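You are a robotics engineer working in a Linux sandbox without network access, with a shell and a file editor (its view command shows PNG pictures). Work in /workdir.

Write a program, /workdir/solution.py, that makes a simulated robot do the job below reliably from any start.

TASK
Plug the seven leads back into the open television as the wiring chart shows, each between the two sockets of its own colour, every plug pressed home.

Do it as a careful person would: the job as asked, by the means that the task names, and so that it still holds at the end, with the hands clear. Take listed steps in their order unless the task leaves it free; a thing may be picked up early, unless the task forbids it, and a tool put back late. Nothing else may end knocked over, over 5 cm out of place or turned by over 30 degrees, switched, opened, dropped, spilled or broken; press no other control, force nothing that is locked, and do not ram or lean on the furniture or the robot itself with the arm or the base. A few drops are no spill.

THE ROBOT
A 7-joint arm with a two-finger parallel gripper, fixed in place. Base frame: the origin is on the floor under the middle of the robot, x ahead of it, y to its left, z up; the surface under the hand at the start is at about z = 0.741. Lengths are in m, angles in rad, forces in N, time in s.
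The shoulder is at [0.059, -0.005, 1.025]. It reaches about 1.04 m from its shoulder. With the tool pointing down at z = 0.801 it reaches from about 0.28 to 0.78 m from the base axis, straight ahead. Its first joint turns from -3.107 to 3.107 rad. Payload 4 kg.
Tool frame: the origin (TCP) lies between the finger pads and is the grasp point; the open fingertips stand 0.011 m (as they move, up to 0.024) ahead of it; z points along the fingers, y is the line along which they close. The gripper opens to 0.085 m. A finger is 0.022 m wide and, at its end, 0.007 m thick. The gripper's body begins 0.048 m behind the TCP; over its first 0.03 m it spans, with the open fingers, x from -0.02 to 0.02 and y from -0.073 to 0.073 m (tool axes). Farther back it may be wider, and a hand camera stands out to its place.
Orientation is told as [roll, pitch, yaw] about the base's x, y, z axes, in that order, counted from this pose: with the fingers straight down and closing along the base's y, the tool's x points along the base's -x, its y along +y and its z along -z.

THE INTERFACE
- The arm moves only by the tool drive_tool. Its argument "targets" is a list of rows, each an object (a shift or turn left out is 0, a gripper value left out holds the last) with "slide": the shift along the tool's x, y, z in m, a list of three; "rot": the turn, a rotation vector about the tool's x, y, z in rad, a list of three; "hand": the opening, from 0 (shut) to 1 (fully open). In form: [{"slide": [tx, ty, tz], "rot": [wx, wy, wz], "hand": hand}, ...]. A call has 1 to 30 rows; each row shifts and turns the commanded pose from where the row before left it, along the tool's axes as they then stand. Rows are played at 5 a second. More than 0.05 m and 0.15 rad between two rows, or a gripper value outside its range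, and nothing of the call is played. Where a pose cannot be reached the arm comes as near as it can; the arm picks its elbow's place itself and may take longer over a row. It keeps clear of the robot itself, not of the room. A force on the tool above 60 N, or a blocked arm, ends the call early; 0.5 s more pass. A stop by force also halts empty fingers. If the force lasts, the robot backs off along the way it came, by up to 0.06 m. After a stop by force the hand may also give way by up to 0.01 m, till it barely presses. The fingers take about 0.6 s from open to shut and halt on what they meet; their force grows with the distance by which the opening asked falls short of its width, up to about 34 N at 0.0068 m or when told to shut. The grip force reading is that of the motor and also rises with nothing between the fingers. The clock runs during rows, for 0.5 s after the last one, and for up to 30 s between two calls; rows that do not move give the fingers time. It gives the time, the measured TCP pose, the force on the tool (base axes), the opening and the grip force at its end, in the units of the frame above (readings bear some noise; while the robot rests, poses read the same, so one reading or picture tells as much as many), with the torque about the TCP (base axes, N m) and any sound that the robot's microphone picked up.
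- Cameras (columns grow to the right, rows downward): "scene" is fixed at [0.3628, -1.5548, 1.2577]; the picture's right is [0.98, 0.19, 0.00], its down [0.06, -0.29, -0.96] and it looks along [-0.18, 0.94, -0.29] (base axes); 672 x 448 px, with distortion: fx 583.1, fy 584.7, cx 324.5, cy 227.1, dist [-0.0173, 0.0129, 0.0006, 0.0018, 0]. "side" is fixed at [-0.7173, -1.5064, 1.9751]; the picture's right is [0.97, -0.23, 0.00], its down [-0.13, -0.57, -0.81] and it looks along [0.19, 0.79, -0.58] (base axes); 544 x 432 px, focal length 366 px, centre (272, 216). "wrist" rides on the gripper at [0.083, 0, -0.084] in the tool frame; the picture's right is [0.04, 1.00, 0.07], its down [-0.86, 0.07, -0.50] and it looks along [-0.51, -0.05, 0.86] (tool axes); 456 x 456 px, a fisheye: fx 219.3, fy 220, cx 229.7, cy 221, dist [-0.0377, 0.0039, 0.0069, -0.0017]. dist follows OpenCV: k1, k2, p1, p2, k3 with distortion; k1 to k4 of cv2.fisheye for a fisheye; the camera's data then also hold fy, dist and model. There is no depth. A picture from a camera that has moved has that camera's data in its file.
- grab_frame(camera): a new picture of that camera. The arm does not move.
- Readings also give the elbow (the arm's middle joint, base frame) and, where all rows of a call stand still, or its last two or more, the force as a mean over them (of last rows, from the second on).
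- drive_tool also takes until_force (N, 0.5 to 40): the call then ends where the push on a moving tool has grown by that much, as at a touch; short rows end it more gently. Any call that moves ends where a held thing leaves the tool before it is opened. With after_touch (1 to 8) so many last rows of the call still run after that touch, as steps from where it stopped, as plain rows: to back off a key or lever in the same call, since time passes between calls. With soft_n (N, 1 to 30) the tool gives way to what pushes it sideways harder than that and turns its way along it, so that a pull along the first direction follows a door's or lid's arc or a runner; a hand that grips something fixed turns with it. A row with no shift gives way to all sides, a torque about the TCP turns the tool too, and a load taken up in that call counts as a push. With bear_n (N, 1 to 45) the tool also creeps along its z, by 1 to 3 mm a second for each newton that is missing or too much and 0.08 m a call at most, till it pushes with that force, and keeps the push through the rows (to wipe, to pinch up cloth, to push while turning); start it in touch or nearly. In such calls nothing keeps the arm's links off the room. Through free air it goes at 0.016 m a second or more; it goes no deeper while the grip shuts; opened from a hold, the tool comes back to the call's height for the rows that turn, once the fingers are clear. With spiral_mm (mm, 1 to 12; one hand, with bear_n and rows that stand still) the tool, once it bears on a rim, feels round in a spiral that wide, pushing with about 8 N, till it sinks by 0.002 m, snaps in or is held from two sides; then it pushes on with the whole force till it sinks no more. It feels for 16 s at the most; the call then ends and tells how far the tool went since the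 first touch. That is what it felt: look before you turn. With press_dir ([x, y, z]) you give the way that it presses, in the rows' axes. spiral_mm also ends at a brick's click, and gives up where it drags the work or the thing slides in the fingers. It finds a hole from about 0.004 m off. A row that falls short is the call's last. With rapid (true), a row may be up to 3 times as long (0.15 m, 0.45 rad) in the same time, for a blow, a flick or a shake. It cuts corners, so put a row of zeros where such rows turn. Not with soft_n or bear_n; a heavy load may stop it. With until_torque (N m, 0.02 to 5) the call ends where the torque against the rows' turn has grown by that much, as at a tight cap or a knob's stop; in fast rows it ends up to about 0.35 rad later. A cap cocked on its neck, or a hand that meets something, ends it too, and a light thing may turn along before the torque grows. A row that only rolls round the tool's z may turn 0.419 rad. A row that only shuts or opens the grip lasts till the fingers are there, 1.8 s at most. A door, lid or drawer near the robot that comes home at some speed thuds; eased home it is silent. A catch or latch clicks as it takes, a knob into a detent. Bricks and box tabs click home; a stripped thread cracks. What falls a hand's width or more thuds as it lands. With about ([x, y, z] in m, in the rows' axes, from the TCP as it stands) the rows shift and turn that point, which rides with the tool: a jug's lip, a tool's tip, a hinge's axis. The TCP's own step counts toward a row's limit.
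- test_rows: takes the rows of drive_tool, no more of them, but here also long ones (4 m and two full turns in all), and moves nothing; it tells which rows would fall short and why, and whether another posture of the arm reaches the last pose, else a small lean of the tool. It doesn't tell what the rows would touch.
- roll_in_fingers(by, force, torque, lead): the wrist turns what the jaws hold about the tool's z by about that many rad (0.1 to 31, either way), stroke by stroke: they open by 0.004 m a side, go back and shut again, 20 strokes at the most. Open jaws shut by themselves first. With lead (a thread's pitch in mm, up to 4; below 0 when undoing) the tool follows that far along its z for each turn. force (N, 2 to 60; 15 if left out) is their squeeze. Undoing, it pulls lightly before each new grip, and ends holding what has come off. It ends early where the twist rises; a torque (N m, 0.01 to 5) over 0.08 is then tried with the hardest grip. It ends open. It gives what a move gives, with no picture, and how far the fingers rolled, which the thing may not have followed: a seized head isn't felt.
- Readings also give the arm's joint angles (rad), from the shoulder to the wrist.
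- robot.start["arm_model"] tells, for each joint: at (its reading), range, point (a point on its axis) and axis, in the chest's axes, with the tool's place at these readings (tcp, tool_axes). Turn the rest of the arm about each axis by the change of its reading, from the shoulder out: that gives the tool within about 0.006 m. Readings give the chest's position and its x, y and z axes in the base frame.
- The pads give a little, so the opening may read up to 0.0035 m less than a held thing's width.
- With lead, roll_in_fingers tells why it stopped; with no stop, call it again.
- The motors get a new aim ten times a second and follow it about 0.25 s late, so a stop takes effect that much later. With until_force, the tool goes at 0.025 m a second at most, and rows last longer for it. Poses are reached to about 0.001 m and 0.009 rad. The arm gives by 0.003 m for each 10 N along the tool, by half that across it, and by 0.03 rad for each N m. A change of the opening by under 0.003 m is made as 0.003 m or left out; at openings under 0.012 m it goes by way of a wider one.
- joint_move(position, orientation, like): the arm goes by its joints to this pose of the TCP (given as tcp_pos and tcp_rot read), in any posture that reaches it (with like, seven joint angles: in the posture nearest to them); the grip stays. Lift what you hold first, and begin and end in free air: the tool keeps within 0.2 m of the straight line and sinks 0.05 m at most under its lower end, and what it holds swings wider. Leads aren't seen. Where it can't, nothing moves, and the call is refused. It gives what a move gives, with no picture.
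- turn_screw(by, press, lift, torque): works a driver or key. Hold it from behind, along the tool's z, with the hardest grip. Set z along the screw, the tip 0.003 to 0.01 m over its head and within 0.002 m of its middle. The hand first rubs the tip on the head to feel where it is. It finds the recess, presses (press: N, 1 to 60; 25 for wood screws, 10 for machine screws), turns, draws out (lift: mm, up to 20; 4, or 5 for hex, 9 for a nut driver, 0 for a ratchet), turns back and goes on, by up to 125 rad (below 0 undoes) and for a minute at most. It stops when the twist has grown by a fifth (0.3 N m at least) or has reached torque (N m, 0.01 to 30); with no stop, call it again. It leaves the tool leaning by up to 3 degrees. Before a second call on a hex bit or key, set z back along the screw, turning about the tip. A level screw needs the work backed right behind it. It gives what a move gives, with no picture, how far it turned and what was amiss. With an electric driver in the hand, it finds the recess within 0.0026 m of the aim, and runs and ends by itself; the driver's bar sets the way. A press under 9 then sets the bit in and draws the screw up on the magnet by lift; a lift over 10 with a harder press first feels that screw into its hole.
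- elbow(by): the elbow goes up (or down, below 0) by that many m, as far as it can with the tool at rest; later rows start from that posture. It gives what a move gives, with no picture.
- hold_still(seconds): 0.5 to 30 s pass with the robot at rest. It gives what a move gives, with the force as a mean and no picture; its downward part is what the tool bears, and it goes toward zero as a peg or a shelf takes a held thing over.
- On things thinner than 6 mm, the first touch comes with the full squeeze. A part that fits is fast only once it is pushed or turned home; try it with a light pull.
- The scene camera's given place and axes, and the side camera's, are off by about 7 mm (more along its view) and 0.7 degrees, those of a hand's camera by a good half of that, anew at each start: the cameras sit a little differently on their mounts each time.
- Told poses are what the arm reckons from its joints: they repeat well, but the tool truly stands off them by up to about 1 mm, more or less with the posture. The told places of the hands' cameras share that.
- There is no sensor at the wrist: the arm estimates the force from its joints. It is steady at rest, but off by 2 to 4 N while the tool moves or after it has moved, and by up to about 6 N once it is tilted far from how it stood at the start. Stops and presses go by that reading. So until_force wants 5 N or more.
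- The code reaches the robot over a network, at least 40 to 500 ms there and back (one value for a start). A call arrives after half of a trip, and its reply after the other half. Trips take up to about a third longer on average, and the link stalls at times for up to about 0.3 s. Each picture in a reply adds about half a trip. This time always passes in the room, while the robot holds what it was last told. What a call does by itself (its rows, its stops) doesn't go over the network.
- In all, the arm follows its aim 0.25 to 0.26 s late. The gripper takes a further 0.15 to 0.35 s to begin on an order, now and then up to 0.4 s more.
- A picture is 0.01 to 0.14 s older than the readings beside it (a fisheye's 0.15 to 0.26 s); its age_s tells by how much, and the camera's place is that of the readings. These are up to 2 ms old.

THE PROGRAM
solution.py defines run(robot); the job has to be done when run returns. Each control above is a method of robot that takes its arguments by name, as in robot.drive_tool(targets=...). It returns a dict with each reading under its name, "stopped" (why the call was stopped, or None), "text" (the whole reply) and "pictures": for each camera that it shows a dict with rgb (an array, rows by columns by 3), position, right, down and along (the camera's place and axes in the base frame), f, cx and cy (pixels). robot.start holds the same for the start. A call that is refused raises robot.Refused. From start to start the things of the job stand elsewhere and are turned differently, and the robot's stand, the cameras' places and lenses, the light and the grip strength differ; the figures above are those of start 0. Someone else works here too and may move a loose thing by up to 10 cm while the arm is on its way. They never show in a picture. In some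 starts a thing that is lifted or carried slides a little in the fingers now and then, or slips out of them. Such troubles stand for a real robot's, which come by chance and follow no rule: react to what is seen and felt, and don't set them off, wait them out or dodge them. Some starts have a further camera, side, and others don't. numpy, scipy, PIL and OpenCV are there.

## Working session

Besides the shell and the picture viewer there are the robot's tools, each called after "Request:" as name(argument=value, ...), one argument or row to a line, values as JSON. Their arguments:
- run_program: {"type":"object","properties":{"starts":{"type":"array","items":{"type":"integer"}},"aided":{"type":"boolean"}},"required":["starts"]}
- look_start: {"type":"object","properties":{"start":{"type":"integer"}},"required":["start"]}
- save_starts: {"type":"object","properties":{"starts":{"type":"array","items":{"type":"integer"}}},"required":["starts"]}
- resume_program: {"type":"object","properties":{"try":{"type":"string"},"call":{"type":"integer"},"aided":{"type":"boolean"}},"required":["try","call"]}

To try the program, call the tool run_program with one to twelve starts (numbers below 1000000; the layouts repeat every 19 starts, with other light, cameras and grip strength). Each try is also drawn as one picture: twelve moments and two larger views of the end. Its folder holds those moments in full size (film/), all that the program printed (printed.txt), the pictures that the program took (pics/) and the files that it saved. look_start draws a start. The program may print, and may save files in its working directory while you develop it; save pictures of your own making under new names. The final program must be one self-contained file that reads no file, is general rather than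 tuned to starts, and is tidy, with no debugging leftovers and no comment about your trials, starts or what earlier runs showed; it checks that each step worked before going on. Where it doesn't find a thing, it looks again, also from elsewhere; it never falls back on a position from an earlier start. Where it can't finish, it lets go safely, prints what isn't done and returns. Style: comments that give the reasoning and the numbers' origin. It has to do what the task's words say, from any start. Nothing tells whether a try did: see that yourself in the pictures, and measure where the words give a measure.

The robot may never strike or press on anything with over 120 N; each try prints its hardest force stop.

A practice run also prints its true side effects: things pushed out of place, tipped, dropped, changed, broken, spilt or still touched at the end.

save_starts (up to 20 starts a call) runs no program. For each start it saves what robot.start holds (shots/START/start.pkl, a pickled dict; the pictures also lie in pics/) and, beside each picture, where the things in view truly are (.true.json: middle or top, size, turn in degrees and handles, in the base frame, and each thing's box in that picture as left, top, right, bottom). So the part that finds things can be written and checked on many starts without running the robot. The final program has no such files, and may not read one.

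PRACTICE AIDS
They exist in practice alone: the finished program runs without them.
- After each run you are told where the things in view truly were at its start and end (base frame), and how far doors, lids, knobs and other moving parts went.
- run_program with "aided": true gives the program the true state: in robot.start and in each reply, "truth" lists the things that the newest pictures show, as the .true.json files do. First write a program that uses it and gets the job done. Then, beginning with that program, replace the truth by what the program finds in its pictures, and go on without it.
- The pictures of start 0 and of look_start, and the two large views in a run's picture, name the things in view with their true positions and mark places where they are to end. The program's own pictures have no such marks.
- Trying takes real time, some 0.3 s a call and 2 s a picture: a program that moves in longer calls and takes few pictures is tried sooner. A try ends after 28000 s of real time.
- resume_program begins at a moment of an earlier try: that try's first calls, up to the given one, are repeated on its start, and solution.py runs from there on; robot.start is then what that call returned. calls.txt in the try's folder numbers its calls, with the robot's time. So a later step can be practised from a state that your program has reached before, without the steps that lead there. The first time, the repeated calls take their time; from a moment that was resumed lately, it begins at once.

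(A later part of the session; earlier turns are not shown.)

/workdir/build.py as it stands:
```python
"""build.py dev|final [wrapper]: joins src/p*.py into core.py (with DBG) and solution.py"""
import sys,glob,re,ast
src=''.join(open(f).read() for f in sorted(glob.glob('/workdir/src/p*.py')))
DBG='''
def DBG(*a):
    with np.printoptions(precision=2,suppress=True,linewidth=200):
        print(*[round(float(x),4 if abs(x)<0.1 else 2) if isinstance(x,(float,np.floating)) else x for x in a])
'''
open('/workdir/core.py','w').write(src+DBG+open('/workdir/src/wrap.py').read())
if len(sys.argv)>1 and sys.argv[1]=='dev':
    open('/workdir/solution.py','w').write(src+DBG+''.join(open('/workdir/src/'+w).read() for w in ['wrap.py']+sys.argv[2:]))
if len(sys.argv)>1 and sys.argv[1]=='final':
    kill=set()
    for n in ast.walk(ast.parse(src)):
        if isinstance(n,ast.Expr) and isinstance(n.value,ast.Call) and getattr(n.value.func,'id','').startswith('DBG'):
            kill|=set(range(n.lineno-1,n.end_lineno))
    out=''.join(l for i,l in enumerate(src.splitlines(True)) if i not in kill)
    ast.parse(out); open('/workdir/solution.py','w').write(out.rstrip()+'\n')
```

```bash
    return [start.shifted(0.025 * UP)], [], route


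EOF
sed -i 's/^import itertools/import functools\nimport itertools/' src/p1_model.py
cat > src/p6_job.py <<'EOF'
# ---------------------------------------------------------------------------
# The job
# ---------------------------------------------------------------------------

# Socket tops over the floor, to a centimetre: the told bench height and the television's.
NOMINAL_HEIGHT = 0.741 - BENCH_Z
# Every joint mid-range: hand down, camera on its far side.
NEUTRAL = [0.0, 0.2, 0.0, 1.5, 0.0, 1.2, 0.0]
# Below this score a fit is not taken for a plug.
PLUG_SCORE = 0.55


def viewpoint(target, distance, yaw, pitch):
    """The hand's pose that has a target a little above the picture's middle, clear of the pads."""
    R = tool_axes((0, pitch, yaw))
    return Pose(target - R @ (np.array([0.083, 0, -0.084]) + distance * np.array([-0.2, 0, 0.98])), R)


class Lead:
    def __init__(self, name, sockets, paint):
        self.name, self.sockets, self.paint = name, sockets, paint
        self.seated = []        # the sockets that hold its plugs
        self.loose = []         # the poses of its other plugs, as far as they are known


class Job:
    def __init__(self, robot):
        self.robot, self.arm = robot, Arm(robot)
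        self.room, self.leads, self.lookouts = None, [], []

    # Looking

    def look(self):
        view = self.arm.look()
        view.blank_chart(self.room.chart)
        return view

    def look_from(self, poses):
        return [self.look() for pose in poses if self.arm.get_ready([pose], self.room)]

    def survey(self):
        """Finds the television, the chart and the leads, and calibrates the camera on the way."""
        arm, start = self.arm, self.robot.start
        views = [View(start['pictures']['wrist'], arm.pose, arm.opening, arm.mount)]
        high, R = NOMINAL_HEIGHT + 0.28, tool_axes((0, 0.2, np.pi))
        arm.follow([arm.pose.shifted(max(high - arm.pose.p[2], 0) * UP)])
        arm.grip(0.034)
        arm.state = self.robot.joint_move(position=[0.44, -0.08, high],
                                          orientation=tool_rpy(R).tolist(), like=NEUTRAL)
        for x, y in ((0.46, -0.08), (0.46, 0.1), (0.46, -0.26), (0.36, 0.3), (0.36, -0.45)):
            arm.follow([Pose((x, y, high), R)])
            views.append(arm.look())
            tv = find_tv(views, NOMINAL_HEIGHT)
            if tv is not None:
                break
        else:
            raise Setback('the television is not to be seen')
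        # Until the chart is found, it is taken to stand right behind the television.
        self.room = Room(tv, tv * Pose((0.15, 0, BENCH_Z), turn((0, -CHART_SLOPE, 0))))
        yaw, near = azimuth(tv.p), []
        for y, distance, quarters, pitch in (
                (0, 0.33, 2, 0.3), (-0.1, 0.27, 3, 0.4), (0.1, 0.27, 3, -0.1), (0.1, 0.27, 2, 0.6),
                (-0.1, 0.27, 2, 0.6), (-0.1, 0.27, 1, -0.1), (0.1, 0.27, 1, 0.4)):
            pose = viewpoint(tv.out((0, y, 0)), distance, yaw + quarters * np.pi / 2, pitch)
            if arm.get_ready([self.room.above(pose)], self.room):
                near.append(arm.look())
        fit = calibrate(near, tv)
        if fit is None:
            raise Setback('the sockets are not to be made out')
        tv, arm.mount = fit
        wiring = socket_colours(near, tv)
        self.room = Room(tv, find_chart(views + near, tv, wiring) or self.room.chart)
        tints = {name: colour for name, (_, colour) in wiring.items()}
        bench = bench_tint(near, tv)
        self.leads = [Lead(name, pair, Paint(name, tints, bench)) for name, (pair, _) in wiring.items()]
        # From the middle outward, so that no lead has to be laid out across a finished one.
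        self.leads.sort(key=lambda lead: abs(SOCKETS[lead.sockets, 1].mean()))
        self.lookouts = [(view, tv) for view in near]
        DBGS('scene', tv=tv, chart=self.room.chart, mount=arm.mount, wiring=wiring, bench=bench)
        for view in near:
            view.blank_chart(self.room.chart)
        views = near + self.bench_views()
        for lead in self.leads:
            self.spot(lead, views)

    def bench_views(self):
        tv = self.room.tv
        places = [tv.out((x, y, BENCH_Z))
                  for x, y in ((0.15, 0.36), (-0.08, 0.36), (-0.08, -0.34), (0.15, -0.34))]
        return self.look_from([self.room.above(viewpoint(place, 0.3, azimuth(place) + np.pi, 0.35))
                               for place in places])

    def plugs_in(self, views, lead, around, reach):
        """(score, pose) of the lead's loose plugs that the views show, the best first."""
        tv = self.room.tv
        sockets = tv.out(SOCKETS[lead.sockets] + 0.008 * UP)
        places = plug_candidates(views, lead.paint, tv, around, reach, sockets)
        found = []
        for place in places[:8]:
            score, plug = fit_plug(views, lead.paint, tv, place)
            DBG('   fit', lead.name, score, tv.into(plug.p) * 1e3, DBGypr(tv.inverse() * plug))
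            others = list(sockets) + [other.p for _, other in found]
            if score > PLUG_SCORE and np.linalg.norm(others - plug.p, axis=1).min() > 0.012:
                found.append((score, plug))
            if sum(score > 0.8 for score, _ in found) >= 2 - len(lead.seated):
                break
        return sorted(found, key=lambda f: -f[0])[:2 - len(lead.seated)]

    def spot(self, lead, views):
        found = self.plugs_in(views, lead, self.room.tv.out((0.08, 0, 0)), (0.35, 0.65))
        lead.loose = [self.at_rest(lead, plug) for _, plug in found]

    def at_rest(self, lead, plug):
        """Evens out the noise of a fit: a free lead's plug lies flat, and any plug lies on something."""
        local = self.room.tv.inverse() * plug
        if not lead.seated and abs(local.R[2, 2]) > np.cos(0.3):
            local = Pose(local.p, turn(azimuth(local.R[:, 0]) * UP))
        hull = local.out(np.vstack([CORNERS * BODY_HALF, TIP_MIDDLE + CORNERS * lead.paint.tip_half]))
        air = (hull[:, 2] - ground_height(hull)).min()
        return self.room.tv * local.shifted(-air * UP * (abs(air) < 3 * MM))

    def follow_tv(self):
        """Checks from above that the television, which lies loose, is where it was."""
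        before, tv_before = self.lookouts[0]
        for _ in range(3):
            views = self.look_from([self.room.tv * tv_before.inverse() * before.tool])
            shift = views and tv_shift(before, tv_before, views[0], self.room.tv)
            DBG('   tv shift', shift and shift.p * 1e3, shift and rotvec(shift.R)[2])
            if not shift or np.abs(shift.out(SOCKETS) - SOCKETS).max() < 0.7 * MM:
                break
            self.room.tv = self.room.tv * shift

    # Planning

    def furnish(self, target=None):
        self.room.furnish([k for lead in self.leads for k in lead.seated],
                          [plug for lead in self.leads for plug in lead.loose if plug is not target],
                          [lead.sockets for lead in self.leads if len(lead.seated) == 2])

    def options(self, lead, plug):
        """(cost, grasp, socket, flip, route maker) for all ways to bring this plug to a socket."""
        room, tv = self.room, self.room.tv
        self.furnish(plug)
        ways = grasps(plug, room)
        if lead.seated:
            socket, = set(lead.sockets) - set(lead.seated)
            anchor = tv.out(SOCKETS[lead.seated[0]])
            short = wrap(azimuth(tv.out(SOCKETS[socket]) - anchor) - azimuth(plug.p - anchor))
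            orbits = [short] + [short - np.copysign(2 * np.pi, short)] * int(abs(short) > 2.5)
            for grasp, flip, orbit in itertools.product(ways, (0, 1), orbits):
                for yaw in yaw_turns(grasp.tool.R, (seat(tv, socket, flip) * grasp.held.inverse()).R):
                    # An arch swung round by an angle is twisted by twice that, less the plug's turn.
                    cost = grasp.cost + 0.2 * abs(yaw) + (abs(2 * orbit - yaw) / 4) ** 2
                    yield cost, grasp, socket, flip, functools.partial(
                        second_route, room=room, anchor=anchor, yaw_turn=yaw, orbit=orbit)
            return
        others = [other.p for other in lead.loose if other is not plug]
        trail = others[0] if others else plug.out((-CORD_LENGTH, 0, 0))
        loose, lead.loose = lead.loose, []
        self.furnish()
        lead.loose, layings = loose, drapes(lead.sockets, room)
        for grasp, flip, socket in itertools.product(ways, (0, 1), lead.sockets):
            cost, _, landing = next(laying for laying in layings if laying[1] == socket)
            end = seat(tv, socket, flip) * grasp.held.inverse()
            for yaw, elevation in itertools.product(yaw_turns(grasp.tool.R, end.R), (1.6, 1.15, 1.9)):
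                yield (cost + grasp.cost + 0.2 * abs(yaw) + 0.1 * abs(elevation - 1.6), grasp, socket,
                       flip, functools.partial(first_route, room=room, trail=trail, landing=landing,
                                               yaw_turn=yaw, elevation=elevation))

    def plan(self, lead, plugs):
        """The best option that the hand has room for and the arm can follow."""
        room, best = self.room, None
        options = [option for plug in plugs for option in self.options(lead, plug)]
        for cost, grasp, socket, flip, route in sorted(options, key=lambda option: option[0]):
            if best and cost > best.cost:
                break
            home = seat(room.tv, socket, flip)
            end = home * grasp.held.inverse()
            path = [grasp.tool.shifted(0.08 * UP), grasp.tool]
            path += sum(route(grasp.tool, grasp.held, home), []) + [end]
            if room.hand_clearance(end, grasp.width + 0.01)[1] < 0.003 or not room.passable(path):
                continue
            cost += 2 * room.brushing(path)
            if best and cost > best.cost:
                continue
            margin, _ = self.arm.best_posture(path, room)
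            cost += 15 * max(0.2 - margin, 0)
            if margin > 0.02 and (best is None or cost < best.cost):
                best = Plan(cost, grasp, socket, flip, route, path)
                DBG('    option', cost, 'margin', margin, 'brush', room.brushing(path))
        if best is None:
            raise Setback('no way to its socket' if options else 'no room to take its plug')
        DBG('   plan', best.cost, 'plug', room.tv.into(best.grasp.plug.p) * 1e3, 'socket', SOCKETS[best.socket, :2] * 1e3, 'closing', best.grasp.closing, 'slant', np.degrees(best.grasp.slant), 'gcost', best.grasp.cost, 'lean', -best.path[-1].R[:, 2] @ room.tv.R, {k: np.round(room.tv.into(v) if np.ndim(v) else v, 3).tolist() for k, v in best.route.keywords.items() if k not in ('room', 'trail', 'anchor')})
        return best

    # Handling

    def inspect(self, lead, plug, hover):
        """Looks at a plug from three sides close by, since it may have been moved."""
        side = unit(hover.R[:, 1] * (1, 1, 0))
        ahead, R = np.cross(UP, side), hand_pitched(hover.R, np.arcsin(-hover.R[2, 2]))
        poses = []
        for shift in (0.09 * side + 0.04 * ahead, -0.09 * side + 0.04 * ahead, 0.02 * UP - 0.05 * ahead):
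            pose = Pose(hover.p + shift, R)
            while self.room.air_under(pose.out(self.room.hull)).min() < 0.03 \
                    or self.room.brushing([pose, pose]):
                pose = pose.shifted(0.01 * UP)
            poses.append(pose)
        views = self.look_from(poses)
        found = self.plugs_in(views, lead, plug.p, (0.1, 0.1)) if views else []
        DBGS('inspect', name=lead.name, n=len(views), guess=plug, found=found, seated=list(lead.seated))
        lead.loose.remove(plug)
        if not found:
            lead.loose = []
            raise Setback('its plug is not where it was expected')
        plug = self.at_rest(lead, min(found, key=lambda f: f[1].gap(plug)[0])[1])
        lead.loose.append(plug)
        return plug

    def take(self, lead, plan):
        """Lowers the open hand round a plug and closes it. Returns the plug's pose in the hand."""
        arm, room, grasp = self.arm, self.room, plan.grasp
        self.furnish(grasp.plug)
        lead.loose.remove(grasp.plug)
        arm.grip(grasp.width + SLACK)
        # The hand's back may press on the cord and shift the plug, so it is watched on the way.
        heights = [0.03, 0.012, 0]
        for _ in range(6):
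            arm.follow([grasp.tool.shifted(heights[0] * UP)], 0.5, None if heights[0] > 0.02 else 10)
            view = self.look()
            score, plug = fit_plug([view], lead.paint, room.tv, grasp.plug.p, grasp.plug)
            moved = np.linalg.norm(np.cross(plug.p - grasp.plug.p, unit(plug.p - view.camera.p)))
            DBG('   near', heights[0], score, 'moved', moved * 1e3, (plug.p - grasp.plug.p) * 1e3, DBGypr(room.tv.inverse() * plug), arm.state['stopped'], DBGT(lead.name, plug))
            DBGS('near', name=lead.name, guess=grasp.plug, plug=plug, h=heights[0], seated=list(lead.seated))
            if score < 0.3:
                raise Setback('its plug went out of sight')
            if moved > 2 * MM:
                ways = [way for way in grasps(self.at_rest(lead, plug), room)
                        if way.tool.gap(grasp.tool)[1] < 0.9]
                if not ways:
                    raise Setback('its plug slid out of reach')
                grasp = ways[0]
                if not heights[0] and moved > 5 * MM:
                    arm.follow([arm.pose.shifted(0.012 * UP)])
                    heights = [0.012, 0]
                if moved > 5 * MM or not heights[0]:
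                    continue
            heights = heights[1:]
            if not heights:
                break
        tool = arm.pose
        arm.grip(0)
        DBG('   width', arm.opening, 'wanted', grasp.width, arm.force)
        closing = 1 if arm.opening > 0.015 else 2
        if abs(arm.opening - 2 * BODY_HALF[closing]) > 1.5 * MM:
            DBGS('badgrip', name=lead.name, view=self.look() and 0)
            raise Setback('the pads did not close flat on its plug')
        return self.check_held(lead, squared_up(tool.inverse() * grasp.plug, closing))

    def check_held(self, lead, held):
        """The plug's pose in the hand, looked at anew, as it may have slid."""
        closing = int(np.argmax(np.abs(held.R[1])))
        if abs(self.arm.opening - 2 * BODY_HALF[closing]) > 2.5 * MM:
            raise Setback('its plug slipped out of the fingers')
        score, seen = fit_held(self.arm.look(), lead.paint, held, closing)
        DBG('   held', score, held.into(seen.p) * 1e3, np.degrees(rotvec(held.R.T @ seen.R)), DBGT(lead.name, self.arm.pose * seen))
        DBGS('held', name=lead.name, guess=held, seen=seen, closing=closing)
        return squared_up(seen, closing) if score > 0.3 and held.gap(seen)[0] > 1.5 * MM else held

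    def carry(self, lead, plan, held):
        arm = self.arm
        home = seat(self.room.tv, plan.socket, plan.flip)
        if (home * held.inverse()).gap(plan.path[-1])[1] > 0.6:
            raise Setback('its plug rolled over in the fingers')
        lift, swing, lay = plan.route(arm.pose, held, home)
        for path, guard in ((lift, 15), (swing, None), (lay, 15)):
            if path and not arm.follow(path, 0.4, guard):
                DBG('   carry stop', arm.state['stopped'], arm.force, arm.opening, arm.joints)
                raise Setback('the lead was held back or lost on the way')
        return self.check_held(lead, held)

    def press_home(self, lead, plan, held):
        """Presses the held plug into its socket until it snaps in."""
        arm, down = self.arm, -self.room.tv.R[:, 2]
        end = seat(self.room.tv, plan.socket, plan.flip) * held.inverse()
        for force in (24, 32, 42):
            hover = end.shifted(-(TIP_LENGTH + HOVER) * down)
            arm.follow([hover], 0.3)
            arm.settle(hover)
            DBG('   hover', (arm.pose.p - hover.p) * 1e3, arm.force)
            arm.follow([end.shifted(0.003 * down)], 0.04, 7)
            snapped = 'snap' in str(arm.state.get('heard'))
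            DBG('   touch', (arm.pose.p - end.p) @ self.room.tv.R * 1e3, arm.force, snapped)
            if not snapped:
                arm.drive([{}] * 5, bear_n=force, spiral_mm=4, press_dir=(arm.pose.R.T @ down).tolist())
                snapped = 'snap' in str(arm.state.get('heard'))
                DBG('   spiral', (arm.pose.p - end.p) @ self.room.tv.R * 1e3, arm.force, snapped, arm.state['stopped'], arm.state.get('the tool went since the first touch'), arm.opening)
            if snapped:
                return
            arm.follow([arm.pose.shifted(-0.025 * down)], 0.3, 10)
            held = self.check_held(lead, held)
            end = seat(self.room.tv, plan.socket, plan.flip) * held.inverse()
        raise Setback('its plug did not snap in')

    def let_go(self):
        """Opens the fingers and draws the hand straight up, out of the cords."""
        self.arm.grip(max(self.arm.opening, 0.012) + 0.01)
        free = self.arm.follow([self.arm.pose.shifted(0.1 * UP)], 0.5, 8)
        DBG('   withdrew', free, self.arm.state['stopped'], self.arm.force)

    def plug_one(self, lead):
        """Takes one loose plug of a lead to its socket."""
        self.furnish()
        self.follow_tv()
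        if not lead.loose:
            self.spot(lead, self.look_from([self.room.tv * tv.inverse() * view.tool
                                            for view, tv in self.lookouts[:5]]) + self.bench_views())
        if not lead.loose:
            raise Setback('its plug is not to be seen')
        plan = self.plan(lead, lead.loose)
        self.arm.get_ready(plan.path, self.room)
        plan = self.plan(lead, [self.inspect(lead, plan.grasp.plug, plan.path[0])])
        if not self.arm.get_ready(plan.path, self.room):
            raise Setback('the arm did not get over its plug')
        held = self.take(lead, plan)
        lead.loose = []
        held = self.carry(lead, plan, held)
        self.press_home(lead, plan, held)
        lead.seated.append(plan.socket)
        self.let_go()
        if len(lead.seated) == 1:
            landing = plan.route.keywords['landing']
            out = unit((landing - self.room.tv.out(SOCKETS[plan.socket])) * (1, 1, 0))
            R = turn(azimuth(out) * UP) @ turn((0, 0.3, 0)) @ turn((np.pi / 2, 0, 0))
            lead.loose = [Pose(landing - 0.018 * out + 0.012 * UP, R)]

    def wire(self):
        for lead in self.leads:
            for _ in range(4):
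                if len(lead.seated) == 2:
                    break
                DBG('==', lead.name, len(lead.seated), 't', self.arm.state['time_s'], DBGN())
                try:
                    self.plug_one(lead)
                except Setback as setback:
                    print(f'{lead.name} lead: {setback}')
                    lead.loose = []
                    self.let_go()
        self.follow_tv()


def run(robot):
    job = Job(robot)
    job.survey()
    job.wire()
    print('seated', {lead.name: len(lead.seated) for lead in job.leads})
EOF
sed -i 's/^import functools/import collections\nimport functools/' src/p1_model.py
python3 - <<'EOF'
s=open('/workdir/src/p6_job.py').read()
s=s.replace("class Lead:","Plan = collections.namedtuple('Plan', 'cost grasp socket flip route path')\n\n\nclass Lead:")
open('/workdir/src/p6_job.py','w').write(s)
EOF
cat > src/wrap.py <<'EOF'

import pickle, time, traceback
_LOG = {'pics': [], 'events': [], 'calls': []}
_LAST = {}
def _plain(x):
    if isinstance(x, Pose): return ('Pose', x.p, x.R)
    if isinstance(x, (list, tuple)): return [_plain(y) for y in x]
    if isinstance(x, dict): return {k: _plain(v) for k, v in x.items()}
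    return x
def DBGS(tag, **k):
    _LOG['events'].append(dict(tag=tag, pic=len(_LOG['pics']) - 1, call=len(_LOG['calls']), **_plain(k)))
def DBGN():
    return f"pic {len(_LOG['pics'])} call {len(_LOG['calls'])} real {time.time() - _LAST['t0']:.0f} cpu {time.process_time():.0f}"
def DBGypr(P):
    a = Rotation.from_matrix(P.R).as_euler('ZYX', degrees=True); a[2] = (a[2] + 45) % 180 - 45
    return np.round(a).astype(int)
def DBGT(name, pose):
    T = [t for t in _LAST.get('truth') or [] if t['name'] == name + ' plug']
    if not T: return ''
    c = pose.out((0.004, 0, 0)); t = min(T, key=lambda t: np.linalg.norm(t['centre'] - c))
    return f"TRUE-est {np.round((t['centre'] - c) @ pose.R * 1e3, 1)} tilt {t.get('tilt')}"
class _Spy:
    def __init__(s, r):
        s.r = r; s.start = r.start; s.Refused = r.Refused; s.state = r.start
    def __getattr__(s, n):
        def f(**k):
            _LOG['calls'].append([n, {a: (len(b) if a == 'targets' else b) for a, b in k.items()}])
            out = getattr(s.r, n)(**k)
            if 'tcp_pos' in out: s.state = out
            _LOG['calls'][-1].append({a: b for a, b in out.items() if a not in ('pictures', 'truth', 'text', 'chest axes', 'chest position')})
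            if n == 'grab_frame':
                _LAST['truth'] = out.get('truth')
                _LOG['pics'].append(dict(pictures={c: {a: b for a, b in p.items() if a != 'rgb'} for c, p in out['pictures'].items()}, call=len(_LOG['calls']), truth=out.get('truth'), state={a: s.state[a] for a in ('tcp_pos', 'tcp_rot', 'grip_width', 'joint angles', 'time_s')}))
            return out
        return f
_run = run
def run(robot):
    _LAST['t0'] = time.time()
    _LOG['start'] = {k: v for k, v in robot.start.items() if k != 'pictures'}
    try:
        _run(_Spy(robot))
    except Exception:
        print(traceback.format_exc())
    print('END', DBGN())
    pickle.dump(_LOG, open('log.pkl', 'wb'))
    print(' ' * 2500 + '.')
EOF
python3 - <<'EOF'
s=open('/workdir/build.py').read()
s=s.replace("precision=4","precision=2").replace("round(float(x),4)","round(float(x),4 if abs(x)<0.1 else 2)")
s=s.replace("write(src+DBG)\n","write(src+DBG+open('/workdir/src/wrap.py').read())\n")
open('/workdir/build.py','w').write(s)
EOF
ls runs/007_start0/pics | head -4; head -5 runs/007_start0/calls.txt
cat > t9.py <<'EOF'
# offline planner dry run
from d import *
import core,io,contextlib
class FR:
    Refused=Exception
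for s in eval(sys.argv[1]):
    tv,m,ch,col,P,vs=scene(s); r=FR(); r.start=pickle.load(open(f'shots/{s}/start.pkl','rb'))
    job=Job(r); job.room=Room(tv,ch); job.leads=sorted([Lead(n,col[n][0],P[n]) for n in col],key=lambda lead: abs(SOCKETS[lead.sockets, 1].mean()))
    with contextlib.redirect_stdout(io.StringIO()):
        for l in job.leads: job.spot(l,vs)
    print('START',s,tv.p,[len(l.loose) for l in job.leads])
    for l in job.leads:
        for k in range(2):
            t=time.time(); o=io.StringIO()
            try:
                with contextlib.redirect_stdout(o): plan=job.plan(l,l.loose)
            except Setback as e: print(l.name,k,e); l.seated=list(l.sockets); l.loose=[]; break
            L=o.getvalue().splitlines(); print(l.name[:3],k,f'{time.time()-t:.1f}s',' '.join((L[-2][16:]+L[-1]).split()))
            l.seated.append(plan.socket); l.loose=[]
            if k==0:
                landing = plan.route.keywords['landing']
                out = unit((landing - tv.out(SOCKETS[plan.socket])) * (1, 1, 0))
                R = turn(azimuth(out) * UP) @ turn((0, 0.3, 0)) @ turn((np.pi / 2, 0, 0))
                l.loose = [Pose(landing - 0.018 * out + 0.012 * UP, R)]
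EOF
python3 build.py; python3 t9.py "[0,1]"
```

```text
000_scene.json
000_scene.png
000_side.json
000_side.png
1 1.1 s drive_tool
2 9.5 s joint_move
3 12.4 s drive_tool
4 14.1 s drive_tool
5 14.3 s grab_frame
START 0 [ 0.4271 -0.1279  0.782 ] [2, 2, 2, 2, 2, 2, 2]
gre 0 1.1s margin 0.15 brush 0.0 plan 5.19 plug [155.52 422.11 -34.5 ] socket [-25. -48.] closing 1 slant 27.0 gcost 1.73 lean [0.45 0. 0.89] {'landing': [-0.025, -0.263, -0.041], 'yaw_turn': 0.198, 'elevation': 1.15}
gre 1 0.1s margin 0.37 brush 0.0 plan 4.72 plug [ -25.01 -245. -28.5 ] socket [-98. 35.] closing 2 slant 42.0 gcost 3.26 lean [-0. -0.67 0.74] {'yaw_turn': 0.0, 'orbit': -2.42}
red 0 0.8s margin 0.12 brush 0.0 plan 4.59 plug [225.6 270.66 -34.5 ] socket [30. 62.] closing 1 slant 27.0 gcost 1.73 lean [0.45 0. 0.89] {'landing': [0.03, 0.277, -0.041], 'yaw_turn': 0.268, 'elevation': 1.9}
red 1 0.1s margin 0.4 brush 0.0 plan 2.64 plug [ 29.99 259. -28.5 ] socket [ 30. -48.] closing 2 slant 33.0 gcost 1.4 lean [ 0. -0.54 0.84] {'yaw_turn': -3.142, 'orbit': -3.142}
blu 0 0.4s margin 0.25 brush 0.23 plan 4.32 plug [ 71.74 -390.92 -34.5 ] socket [ 58. -100.] closing 1 slant 27.0 gcost 1.73 lean [-0.45 -0. 0.89] {'landing': [0.036, -0.314, -0.041], 'yaw_turn': -2.998, 'elevation': 1.6}
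blu 1 0.1s margin 0.36 brush 0.0 plan 1.46 plug [ 37.4 -295.92 -28.5 ] socket [112. -10.] closing 2 slant 24.0 gcost 0.52 lean [-0. 0.41 0.91] {'yaw_turn': 3.246, 'orbit': 2.706}
yel 0 1.3s margin 0.13 brush 1.23 plan 8.74 plug [ 160.01 -307.11 -28.99] socket [-98. -45.] closing 1 slant 36.0 gcost 2.83 lean [0.59 0. 0.81] {'landing': [-0.076, -0.259, -0.041], 'yaw_turn': 0.161, 'elevation': 1.6}
yel 1 0.1s margin 0.35 brush 0.0 plan 8.39 plug [ -77.42 -240.92 -28.5 ] socket [ -25. -105.] closing 2 slant 48.0 gcost 8.19 lean [-0. -0.74 0.67] {'yaw_turn': -0.105, 'orbit': 0.778}
pin 0 0.3s margin 0.16 brush 0.0 plan 3.47 plug [-117.65 386.99 -34.5 ] socket [ 50. 152.] closing 1 slant 27.0 gcost 1.73 lean [-0.45 -0. 0.89] {'landing': [0.05, 0.367, -0.041], 'yaw_turn': 0.085, 'elevation': 1.6}
pin 1 0.1s margin 0.33 brush 0.31 plan 1.55 plug [ 49.99 349. -28.5 ] socket [112. 85.] closing 2 slant 15.0 gcost 0.13 lean [-0. -0.26 0.97] {'yaw_turn': -3.142, 'orbit': -2.395}
bro 0 1.0s margin 0.16 brush 0.0769 plan 4.71 plug [-132.14 287.64 -34.5 ] socket [-98. 192.] closing 1 slant 36.0 gcost 2.24 lean [ 0.59 -0. 0.81] {'landing': [-0.076, 0.406, -0.041], 'yaw_turn': -3.034, 'elevation': 1.6}
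bro 1 0.1s argin 0.1 brush 0.0769 plan 2.7 plug [-77.42 387.92 -28.5 ] socket [-12. 152.] closing 2 slant 15.0 gcost 0.13 lean [0. 0.26 0.97] {'yaw_turn': 0.105, 'orbit': -1.902}
whi 0 0.9s margin 0.21 brush 0.0 plan 3.31 plug [ 86.15 -339.46 -34.5 ] socket [ -75. -193.] closing 1 slant 27.0 gcost 1.73 lean [-0.45 0. 0.89] {'landing': [-0.075, -0.408, -0.041], 'yaw_turn': -3.117, 'elevation': 1.6}
whi 1 0.1s margin 0.34 brush 0.0 plan 1.05 plug [ -75.01 -390. -28.5 ] socket [ 30. -155.] closing 2 slant 15.0 gcost 0.13 lean [-0. -0.26 0.97] {'yaw_turn': 0.0, 'orbit': 1.918}
START 1 [ 0.5207 -0.2136  0.7853] [2, 2, 2, 2, 2, 2, 2]
gre 0 1.0s margin 0.1 brush 0.0 plan 7.45 plug [167. 410.98 -34.5 ] socket [-25. -48.] closing 1 slant 39.0 gcost 2.71 lean [-0.63 0. 0.78] {'landing': [-0.025, -0.263, -0.041], 'yaw_turn': -3.088, 'elevation': 1.6}
gre 1 0.1s margin 0.22 brush 0.0 plan 4.06 plug [ -25.01 -244.98 -28.52] socket [-98. 35.] closing 2 slant 42.0 gcost 3.26 lean [0. 0.67 0.74] {'yaw_turn': -3.141, 'orbit': -2.42}
red 0 0.6s argin 0.22 brush 0.15 plan 4.5 plug [186.73 295.55 -34.5 ] socket [30. 62.] closing 1 slant 33.0 gcost 1.84 lean [-0.54 0. 0.84] {'landing': [0.008, 0.276, -0.041], 'yaw_turn': 3.266, 'elevation': 1.6}
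red 1 0.1s margin 0.27 brush 0.0 plan 3.04 plug [ 9.39 257.94 -28.47] socket [ 30. -48.] closing 2 slant 36.0 gcost 1.74 lean [ 0. -0.59 0.81] {'yaw_turn': -3.247, 'orbit': -3.247}
blu 0 0.8s margin 0.0243 brush 0.23 plan 6.68 plug [ 91.12 -300. -34.5 ] socket [ 58. -100.] closing 1 slant 27.0 gcost 1.73 lean [-0.45 -0. 0.89] {'landing': [0.058, -0.315, -0.041], 'yaw_turn': 2.771, 'elevation': 1.6}
blu 1 0.1s margin 0.39 brush 0.0 plan 1.24 plug [ 57.99 -296.98 -28.52] socket [112. -10.] closing 2 slant 21.0 gcost 0.35 lean [0. 0.36 0.93] {'yaw_turn': 3.142, 'orbit': 2.601}
yellow 0 no room to take its plug
pin 0 0.4s margin 0.21 brush 0.15 plan 3.03 plug [118.04 359.2 -34.5 ] socket [112. 85.] closing 1 slant 27.0 gcost 1.73 lean [-0.45 -0. 0.89] {'landing': [0.112, 0.3, -0.041], 'yaw_turn': -3.12, 'elevation': 1.6}
pin 1 0.0s margin 0.41 brush 0.0 plan 0.49 plug [111.99 282.02 -28.48] socket [ 50. 152.] closing 2 slant 21.0 gcost 0.35 lean [0. 0.36 0.93] {'yaw_turn': -0.0, 'orbit': 0.746}
bro 0 0.8s margin 0.17 brush 0.0 plan 3.95 plug [ 64.32 278.84 -34.5 ] socket [-12. 152.] closing 1 slant 36.0 gcost 2.24 lean [-0.59 -0. 0.81] {'landing': [-0.012, 0.367, -0.041], 'yaw_turn': -3.231, 'elevation': 1.6}
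bro 1 0.0s margin 0.37 brush 0.0 plan 0.46 plug [-12.01 349.02 -28.48] socket [-98. 192.] closing 2 slant 15.0 gcost 0.13 lean [0. 0.26 0.97] {'yaw_turn': -0.0, 'orbit': 1.135}
white 0 no way to its socket
```

```bash
cd /workdir && python3 build.py dev
```

```text
(no output)
```

Request:
run_program(
  starts=[0,2,3,6],
  aided=true,
)

```text
start 0: the program ran to its end; ended at 1917 s after 957 calls; force stops 0; side effects: none; picture: runs/008_start0/film.png
truly, at the start (base frame, m): brown lead middle [0.448, 0.144, 0.744]; brown plug middle [0.325, 0.174, 0.747], turned -104.0 degrees; brown plug middle [0.57, 0.115, 0.747], turned -104.0 degrees; pink lead middle [0.473, 0.243, 0.744]; pink plug middle [0.352, 0.271, 0.747], turned -102.0 degrees; pink plug middle [0.594, 0.218, 0.747], turned -102.0 degrees; red lead middle [0.562, 0.161, 0.744]; red plug middle [0.439, 0.211, 0.747], turned -112.0 degrees; red plug middle [0.687, 0.113, 0.747], turned -112.0 degrees; blue lead middle [0.329, -0.496, 0.744]; blue plug middle [0.202, -0.464, 0.747], turned -104.0 degrees; blue plug middle [0.456, -0.526, 0.747], turned -104.0 degrees; green lead middle [0.505, 0.305, 0.744]; green plug middle [0.376, 0.341, 0.747], turned -105.0 degrees; green plug middle [0.635, 0.272, 0.747], turned -105.0 degrees; yellow lead middle [0.431, -0.425, 0.744]
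truly, at the end (base frame, m): brown lead middle [0.447, 0.142, 0.744]; brown plug middle [0.325, 0.174, 0.747], turned -104.0 degrees; pink lead middle [0.55, -0.042, 0.819]; pink plug middle [0.495, 0.017, 0.788], turned -98.0 degrees; pink plug middle [0.58, -0.114, 0.754], turned -135.0 degrees; red lead middle [0.442, 0.008, 0.793]; red plug middle [0.464, -0.07, 0.788], turned -99.0 degrees; blue lead middle [0.493, -0.182, 0.802]; blue plug middle [0.537, -0.151, 0.787], turned -99.0 degrees; blue plug middle [0.473, -0.234, 0.787], turned 85.0 degrees; green lead middle [0.362, -0.099, 0.815]; green plug middle [0.334, -0.081, 0.788], turned 83.0 degrees; green plug middle [0.397, -0.173, 0.788], turned -100.0 degrees; yellow lead middle [0.368, -0.211, 0.82]; yellow plug middle [0.325, -0.162, 0.788], turned 80.0 degrees; yellow plug middle [0.39, -0.229, 0.787], turned 80.0 degrees
                                                                                                                                                                                                                                                                                                                                                                                                                                                                                                                                                                                                                                                                                                                                                                                                                                                                                                                                                                                                                                                                                                                                                                                                                                                                                                                                                                                                                                                                                                                                                   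                                                                                                                                                                                                                                                                                                                                                                                                                                                                                                                                                                                                                                                                                                                                                                                                                                                                                                                                                                                                                                               .

start 2: the program ran to its end; ended at 1248 s after 641 calls; force stops 0; side effects: none; picture: runs/008_start2/film.png
truly, at the start (base frame, m): brown lead middle [0.42, 0.221, 0.734]; brown plug middle [0.297, 0.193, 0.737], turned -77.0 degrees; brown plug middle [0.542, 0.251, 0.737], turned -77.0 degrees; pink lead middle [0.387, 0.296, 0.734]; pink plug middle [0.264, 0.28, 0.737], turned -82.0 degrees; pink plug middle [0.51, 0.314, 0.737], turned -82.0 degrees; red lead middle [0.49, 0.29, 0.734]; red plug middle [0.362, 0.254, 0.737], turned -74.0 degrees; red plug middle [0.618, 0.328, 0.737], turned -74.0 degrees; blue lead middle [0.639, -0.435, 0.734]; blue plug middle [0.525, -0.501, 0.737], turned -59.0 degrees; blue plug middle [0.751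, -0.368, 0.737], turned -59.0 degrees; green lead middle [0.534, 0.352, 0.734]; green plug middle [0.401, 0.364, 0.737], turned -95.0 degrees; green plug middle [0.668, 0.342, 0.737], turned -95.0 degrees; yellow lead middle [0.626, -0.28, 0.734]
truly, at the end (base frame, m): brown plug middle [0.297, 0.193, 0.737], turned -77.0 degrees; pink lead middle [0.387, 0.296, 0.734]; pink plug middle [0.264, 0.28, 0.737], turned -82.0 degrees; pink plug middle [0.51, 0.314, 0.737], turned -82.0 degrees; red lead middle [0.519, 0.009, 0.822]; red plug middle [0.553, 0.075, 0.769], turned 149.0 degrees; red plug middle [0.534, -0.07, 0.777], turned 108.0 degrees; blue lead middle [0.639, -0.435, 0.734]; blue plug middle [0.525, -0.501, 0.737], turned -59.0 degrees; blue plug middle [0.751, -0.368, 0.737], turned -59.0 degrees; green lead middle [0.534, 0.352, 0.734]; green plug middle [0.401, 0.364, 0.737], turned -95.0 degrees; yellow lead middle [0.553, -0.183, 0.781]; yellow plug middle [0.566, -0.286, 0.743], turned 2.0 degrees; yellow plug middle [0.497, -0.14, 0.778], turned 107.0 degrees; white lead middle [0.557, -0.403, 0.734]
                                                                                                                                                                                                                                                                                                                                                                                                                                                                                                                                                                                                                                                                                                                                                                                                                                                                                                                                                                                                                                                                                                                                                                                                                                                                                                 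                                                                                                                                                                                                                                                                                                                                                                                                                                                                                                                                                                                                                                                                                                                                                                                                                                                                                                                                                                                                                                                                                                                                                                                                                                                                                                 .

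start 3: the program ran to its end; ended at 2250 s after 1183 calls; force stops 0; side effects: none; picture: runs/008_start3/film.png
truly, at the start (base frame, m): brown lead middle [0.477, 0.346, 0.737]; brown plug middle [0.364, 0.29, 0.739], turned -63.0 degrees; brown plug middle [0.589, 0.403, 0.739], turned -63.0 degrees; pink lead middle [0.377, 0.382, 0.736]; pink plug middle [0.258, 0.345, 0.739], turned -72.0 degrees; pink plug middle [0.495, 0.42, 0.739], turned -72.0 degrees; red lead middle [0.422, 0.315, 0.736]; red plug middle [0.29, 0.3, 0.739], turned -83.0 degrees; red plug middle [0.555, 0.332, 0.739], turned -83.0 degrees; blue lead middle [0.661, -0.258, 0.736]; blue plug middle [0.53, -0.245, 0.739], turned -95.0 degrees; blue plug middle [0.791, -0.268, 0.739], turned -95.0 degrees; green lead middle [0.343, 0.471, 0.736]; green plug middle [0.216, 0.429, 0.739], turned -71.0 degrees; green plug middle [0.469, 0.516, 0.739], turned -71.0 degrees; yellow lead middle [0.522, -0.218, 0.736]
truly, at the end (base frame, m): brown lead middle [0.268, 0.235, 0.77]; brown plug middle [0.276, 0.338, 0.742], turned 130.0 degrees; brown plug middle [0.308, 0.194, 0.779], turned -74.0 degrees; pink lead middle [0.546, 0.196, 0.755]; pink plug middle [0.512, 0.312, 0.742], turned 11.0 degrees; pink plug middle [0.52, 0.116, 0.771], turned 99.0 degrees; red lead middle [0.422, 0.315, 0.736]; red plug middle [0.29, 0.3, 0.739], turned -83.0 degrees; red plug middle [0.555, 0.332, 0.739], turned -83.0 degrees; blue lead middle [0.661, -0.258, 0.736]; blue plug middle [0.53, -0.245, 0.739], turned -95.0 degrees; blue plug middle [0.791, -0.268, 0.739], turned -95.0 degrees; green lead middle [0.3, 0.111, 0.769]; green plug middle [0.349, 0.042, 0.784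], turned 137.0 degrees; green plug middle [0.309, 0.214, 0.766], turned -96.0 degrees; yellow lead middle [0.522, -0.218, 0.736]
                                                                                                                                                                                                                                                                                                                                                                                                                                                                                                                                                                                                                                                                                                                                                                                                                                                                                                                                                                                                                                                                                                                                                                                                                                                                                                                                                                                                                                                                                                                                                                                                                                                                                                                                                                                                                                                                                                                                                                                                                                                                                                                                                                                                                                                                                                                                                              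                                                                                                                                                                                                                                    .

start 6: the program ran to its end; ended at 2223 s after 1157 calls; force stops 0; side effects: none; picture: runs/008_start6/film.png
truly, at the start (base frame, m): brown lead middle [0.458, 0.172, 0.739]; brown plug middle [0.334, 0.194, 0.742], turned -100.0 degrees; brown plug middle [0.582, 0.152, 0.742], turned -100.0 degrees; pink lead middle [0.544, 0.243, 0.74]; pink plug middle [0.429, 0.29, 0.742], turned -112.0 degrees; pink plug middle [0.659, 0.197, 0.742], turned -112.0 degrees; red lead middle [0.574, 0.212, 0.739]; red plug middle [0.443, 0.189, 0.742], turned -79.0 degrees; red plug middle [0.705, 0.238, 0.742], turned -79.0 degrees; blue lead middle [0.365, -0.505, 0.739]; blue plug middle [0.241, -0.463, 0.742], turned -108.0 degrees; blue plug middle [0.49, -0.545, 0.742], turned -108.0 degrees; green lead middle [0.474, 0.297, 0.739]; green plug middle [0.342, 0.319, 0.742], turned -99.0 degrees; green plug middle [0.607, 0.277, 0.742], turned -99.0 degrees; yellow lead middle [0.433, -0.36, 0.739]
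truly, at the end (base frame, m): brown lead middle [0.456, 0.165, 0.739]; brown plug middle [0.334, 0.194, 0.742], turned -103.0 degrees; brown plug middle [0.58, 0.151, 0.742], turned -90.0 degrees; pink lead middle [0.523, -0.094, 0.819]; pink plug middle [0.545, -0.038, 0.782], turned 79.0 degrees; pink plug middle [0.486, -0.116, 0.767], turned -141.0 degrees; red lead middle [0.574, 0.212, 0.739]; red plug middle [0.443, 0.189, 0.742], turned -79.0 degrees; red plug middle [0.705, 0.238, 0.742], turned -79.0 degrees; blue lead middle [0.483, -0.278, 0.784]; blue plug middle [0.437, -0.379, 0.748], turned -32.0 degrees; blue plug middle [0.456, -0.209, 0.782], turned 77.0 degrees; green lead middle [0.331, 0.041, 0.796]; green plug middle [0.389, 0.143, 0.756], turned 155.0 degrees; green plug middle [0.33, -0.045, 0.782], turned -104.0 degrees; yellow lead middle [0.433, -0.36, 0.739]
                                                                                                                                                                                                                                                                                                                                                                                                                                                                                                                                                                                                                                                                                                                                                                                                                                                                                                                                                                                                                                                                                                                                                                                                                                                                                                                                                                                                                                                                                                                                                       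                                                                                                                                                                                                                                                                                                                                                                                                                                                                                                                                                                                                                                                                                                                                                                                                                                                                                                                                                                                                                                           .
```

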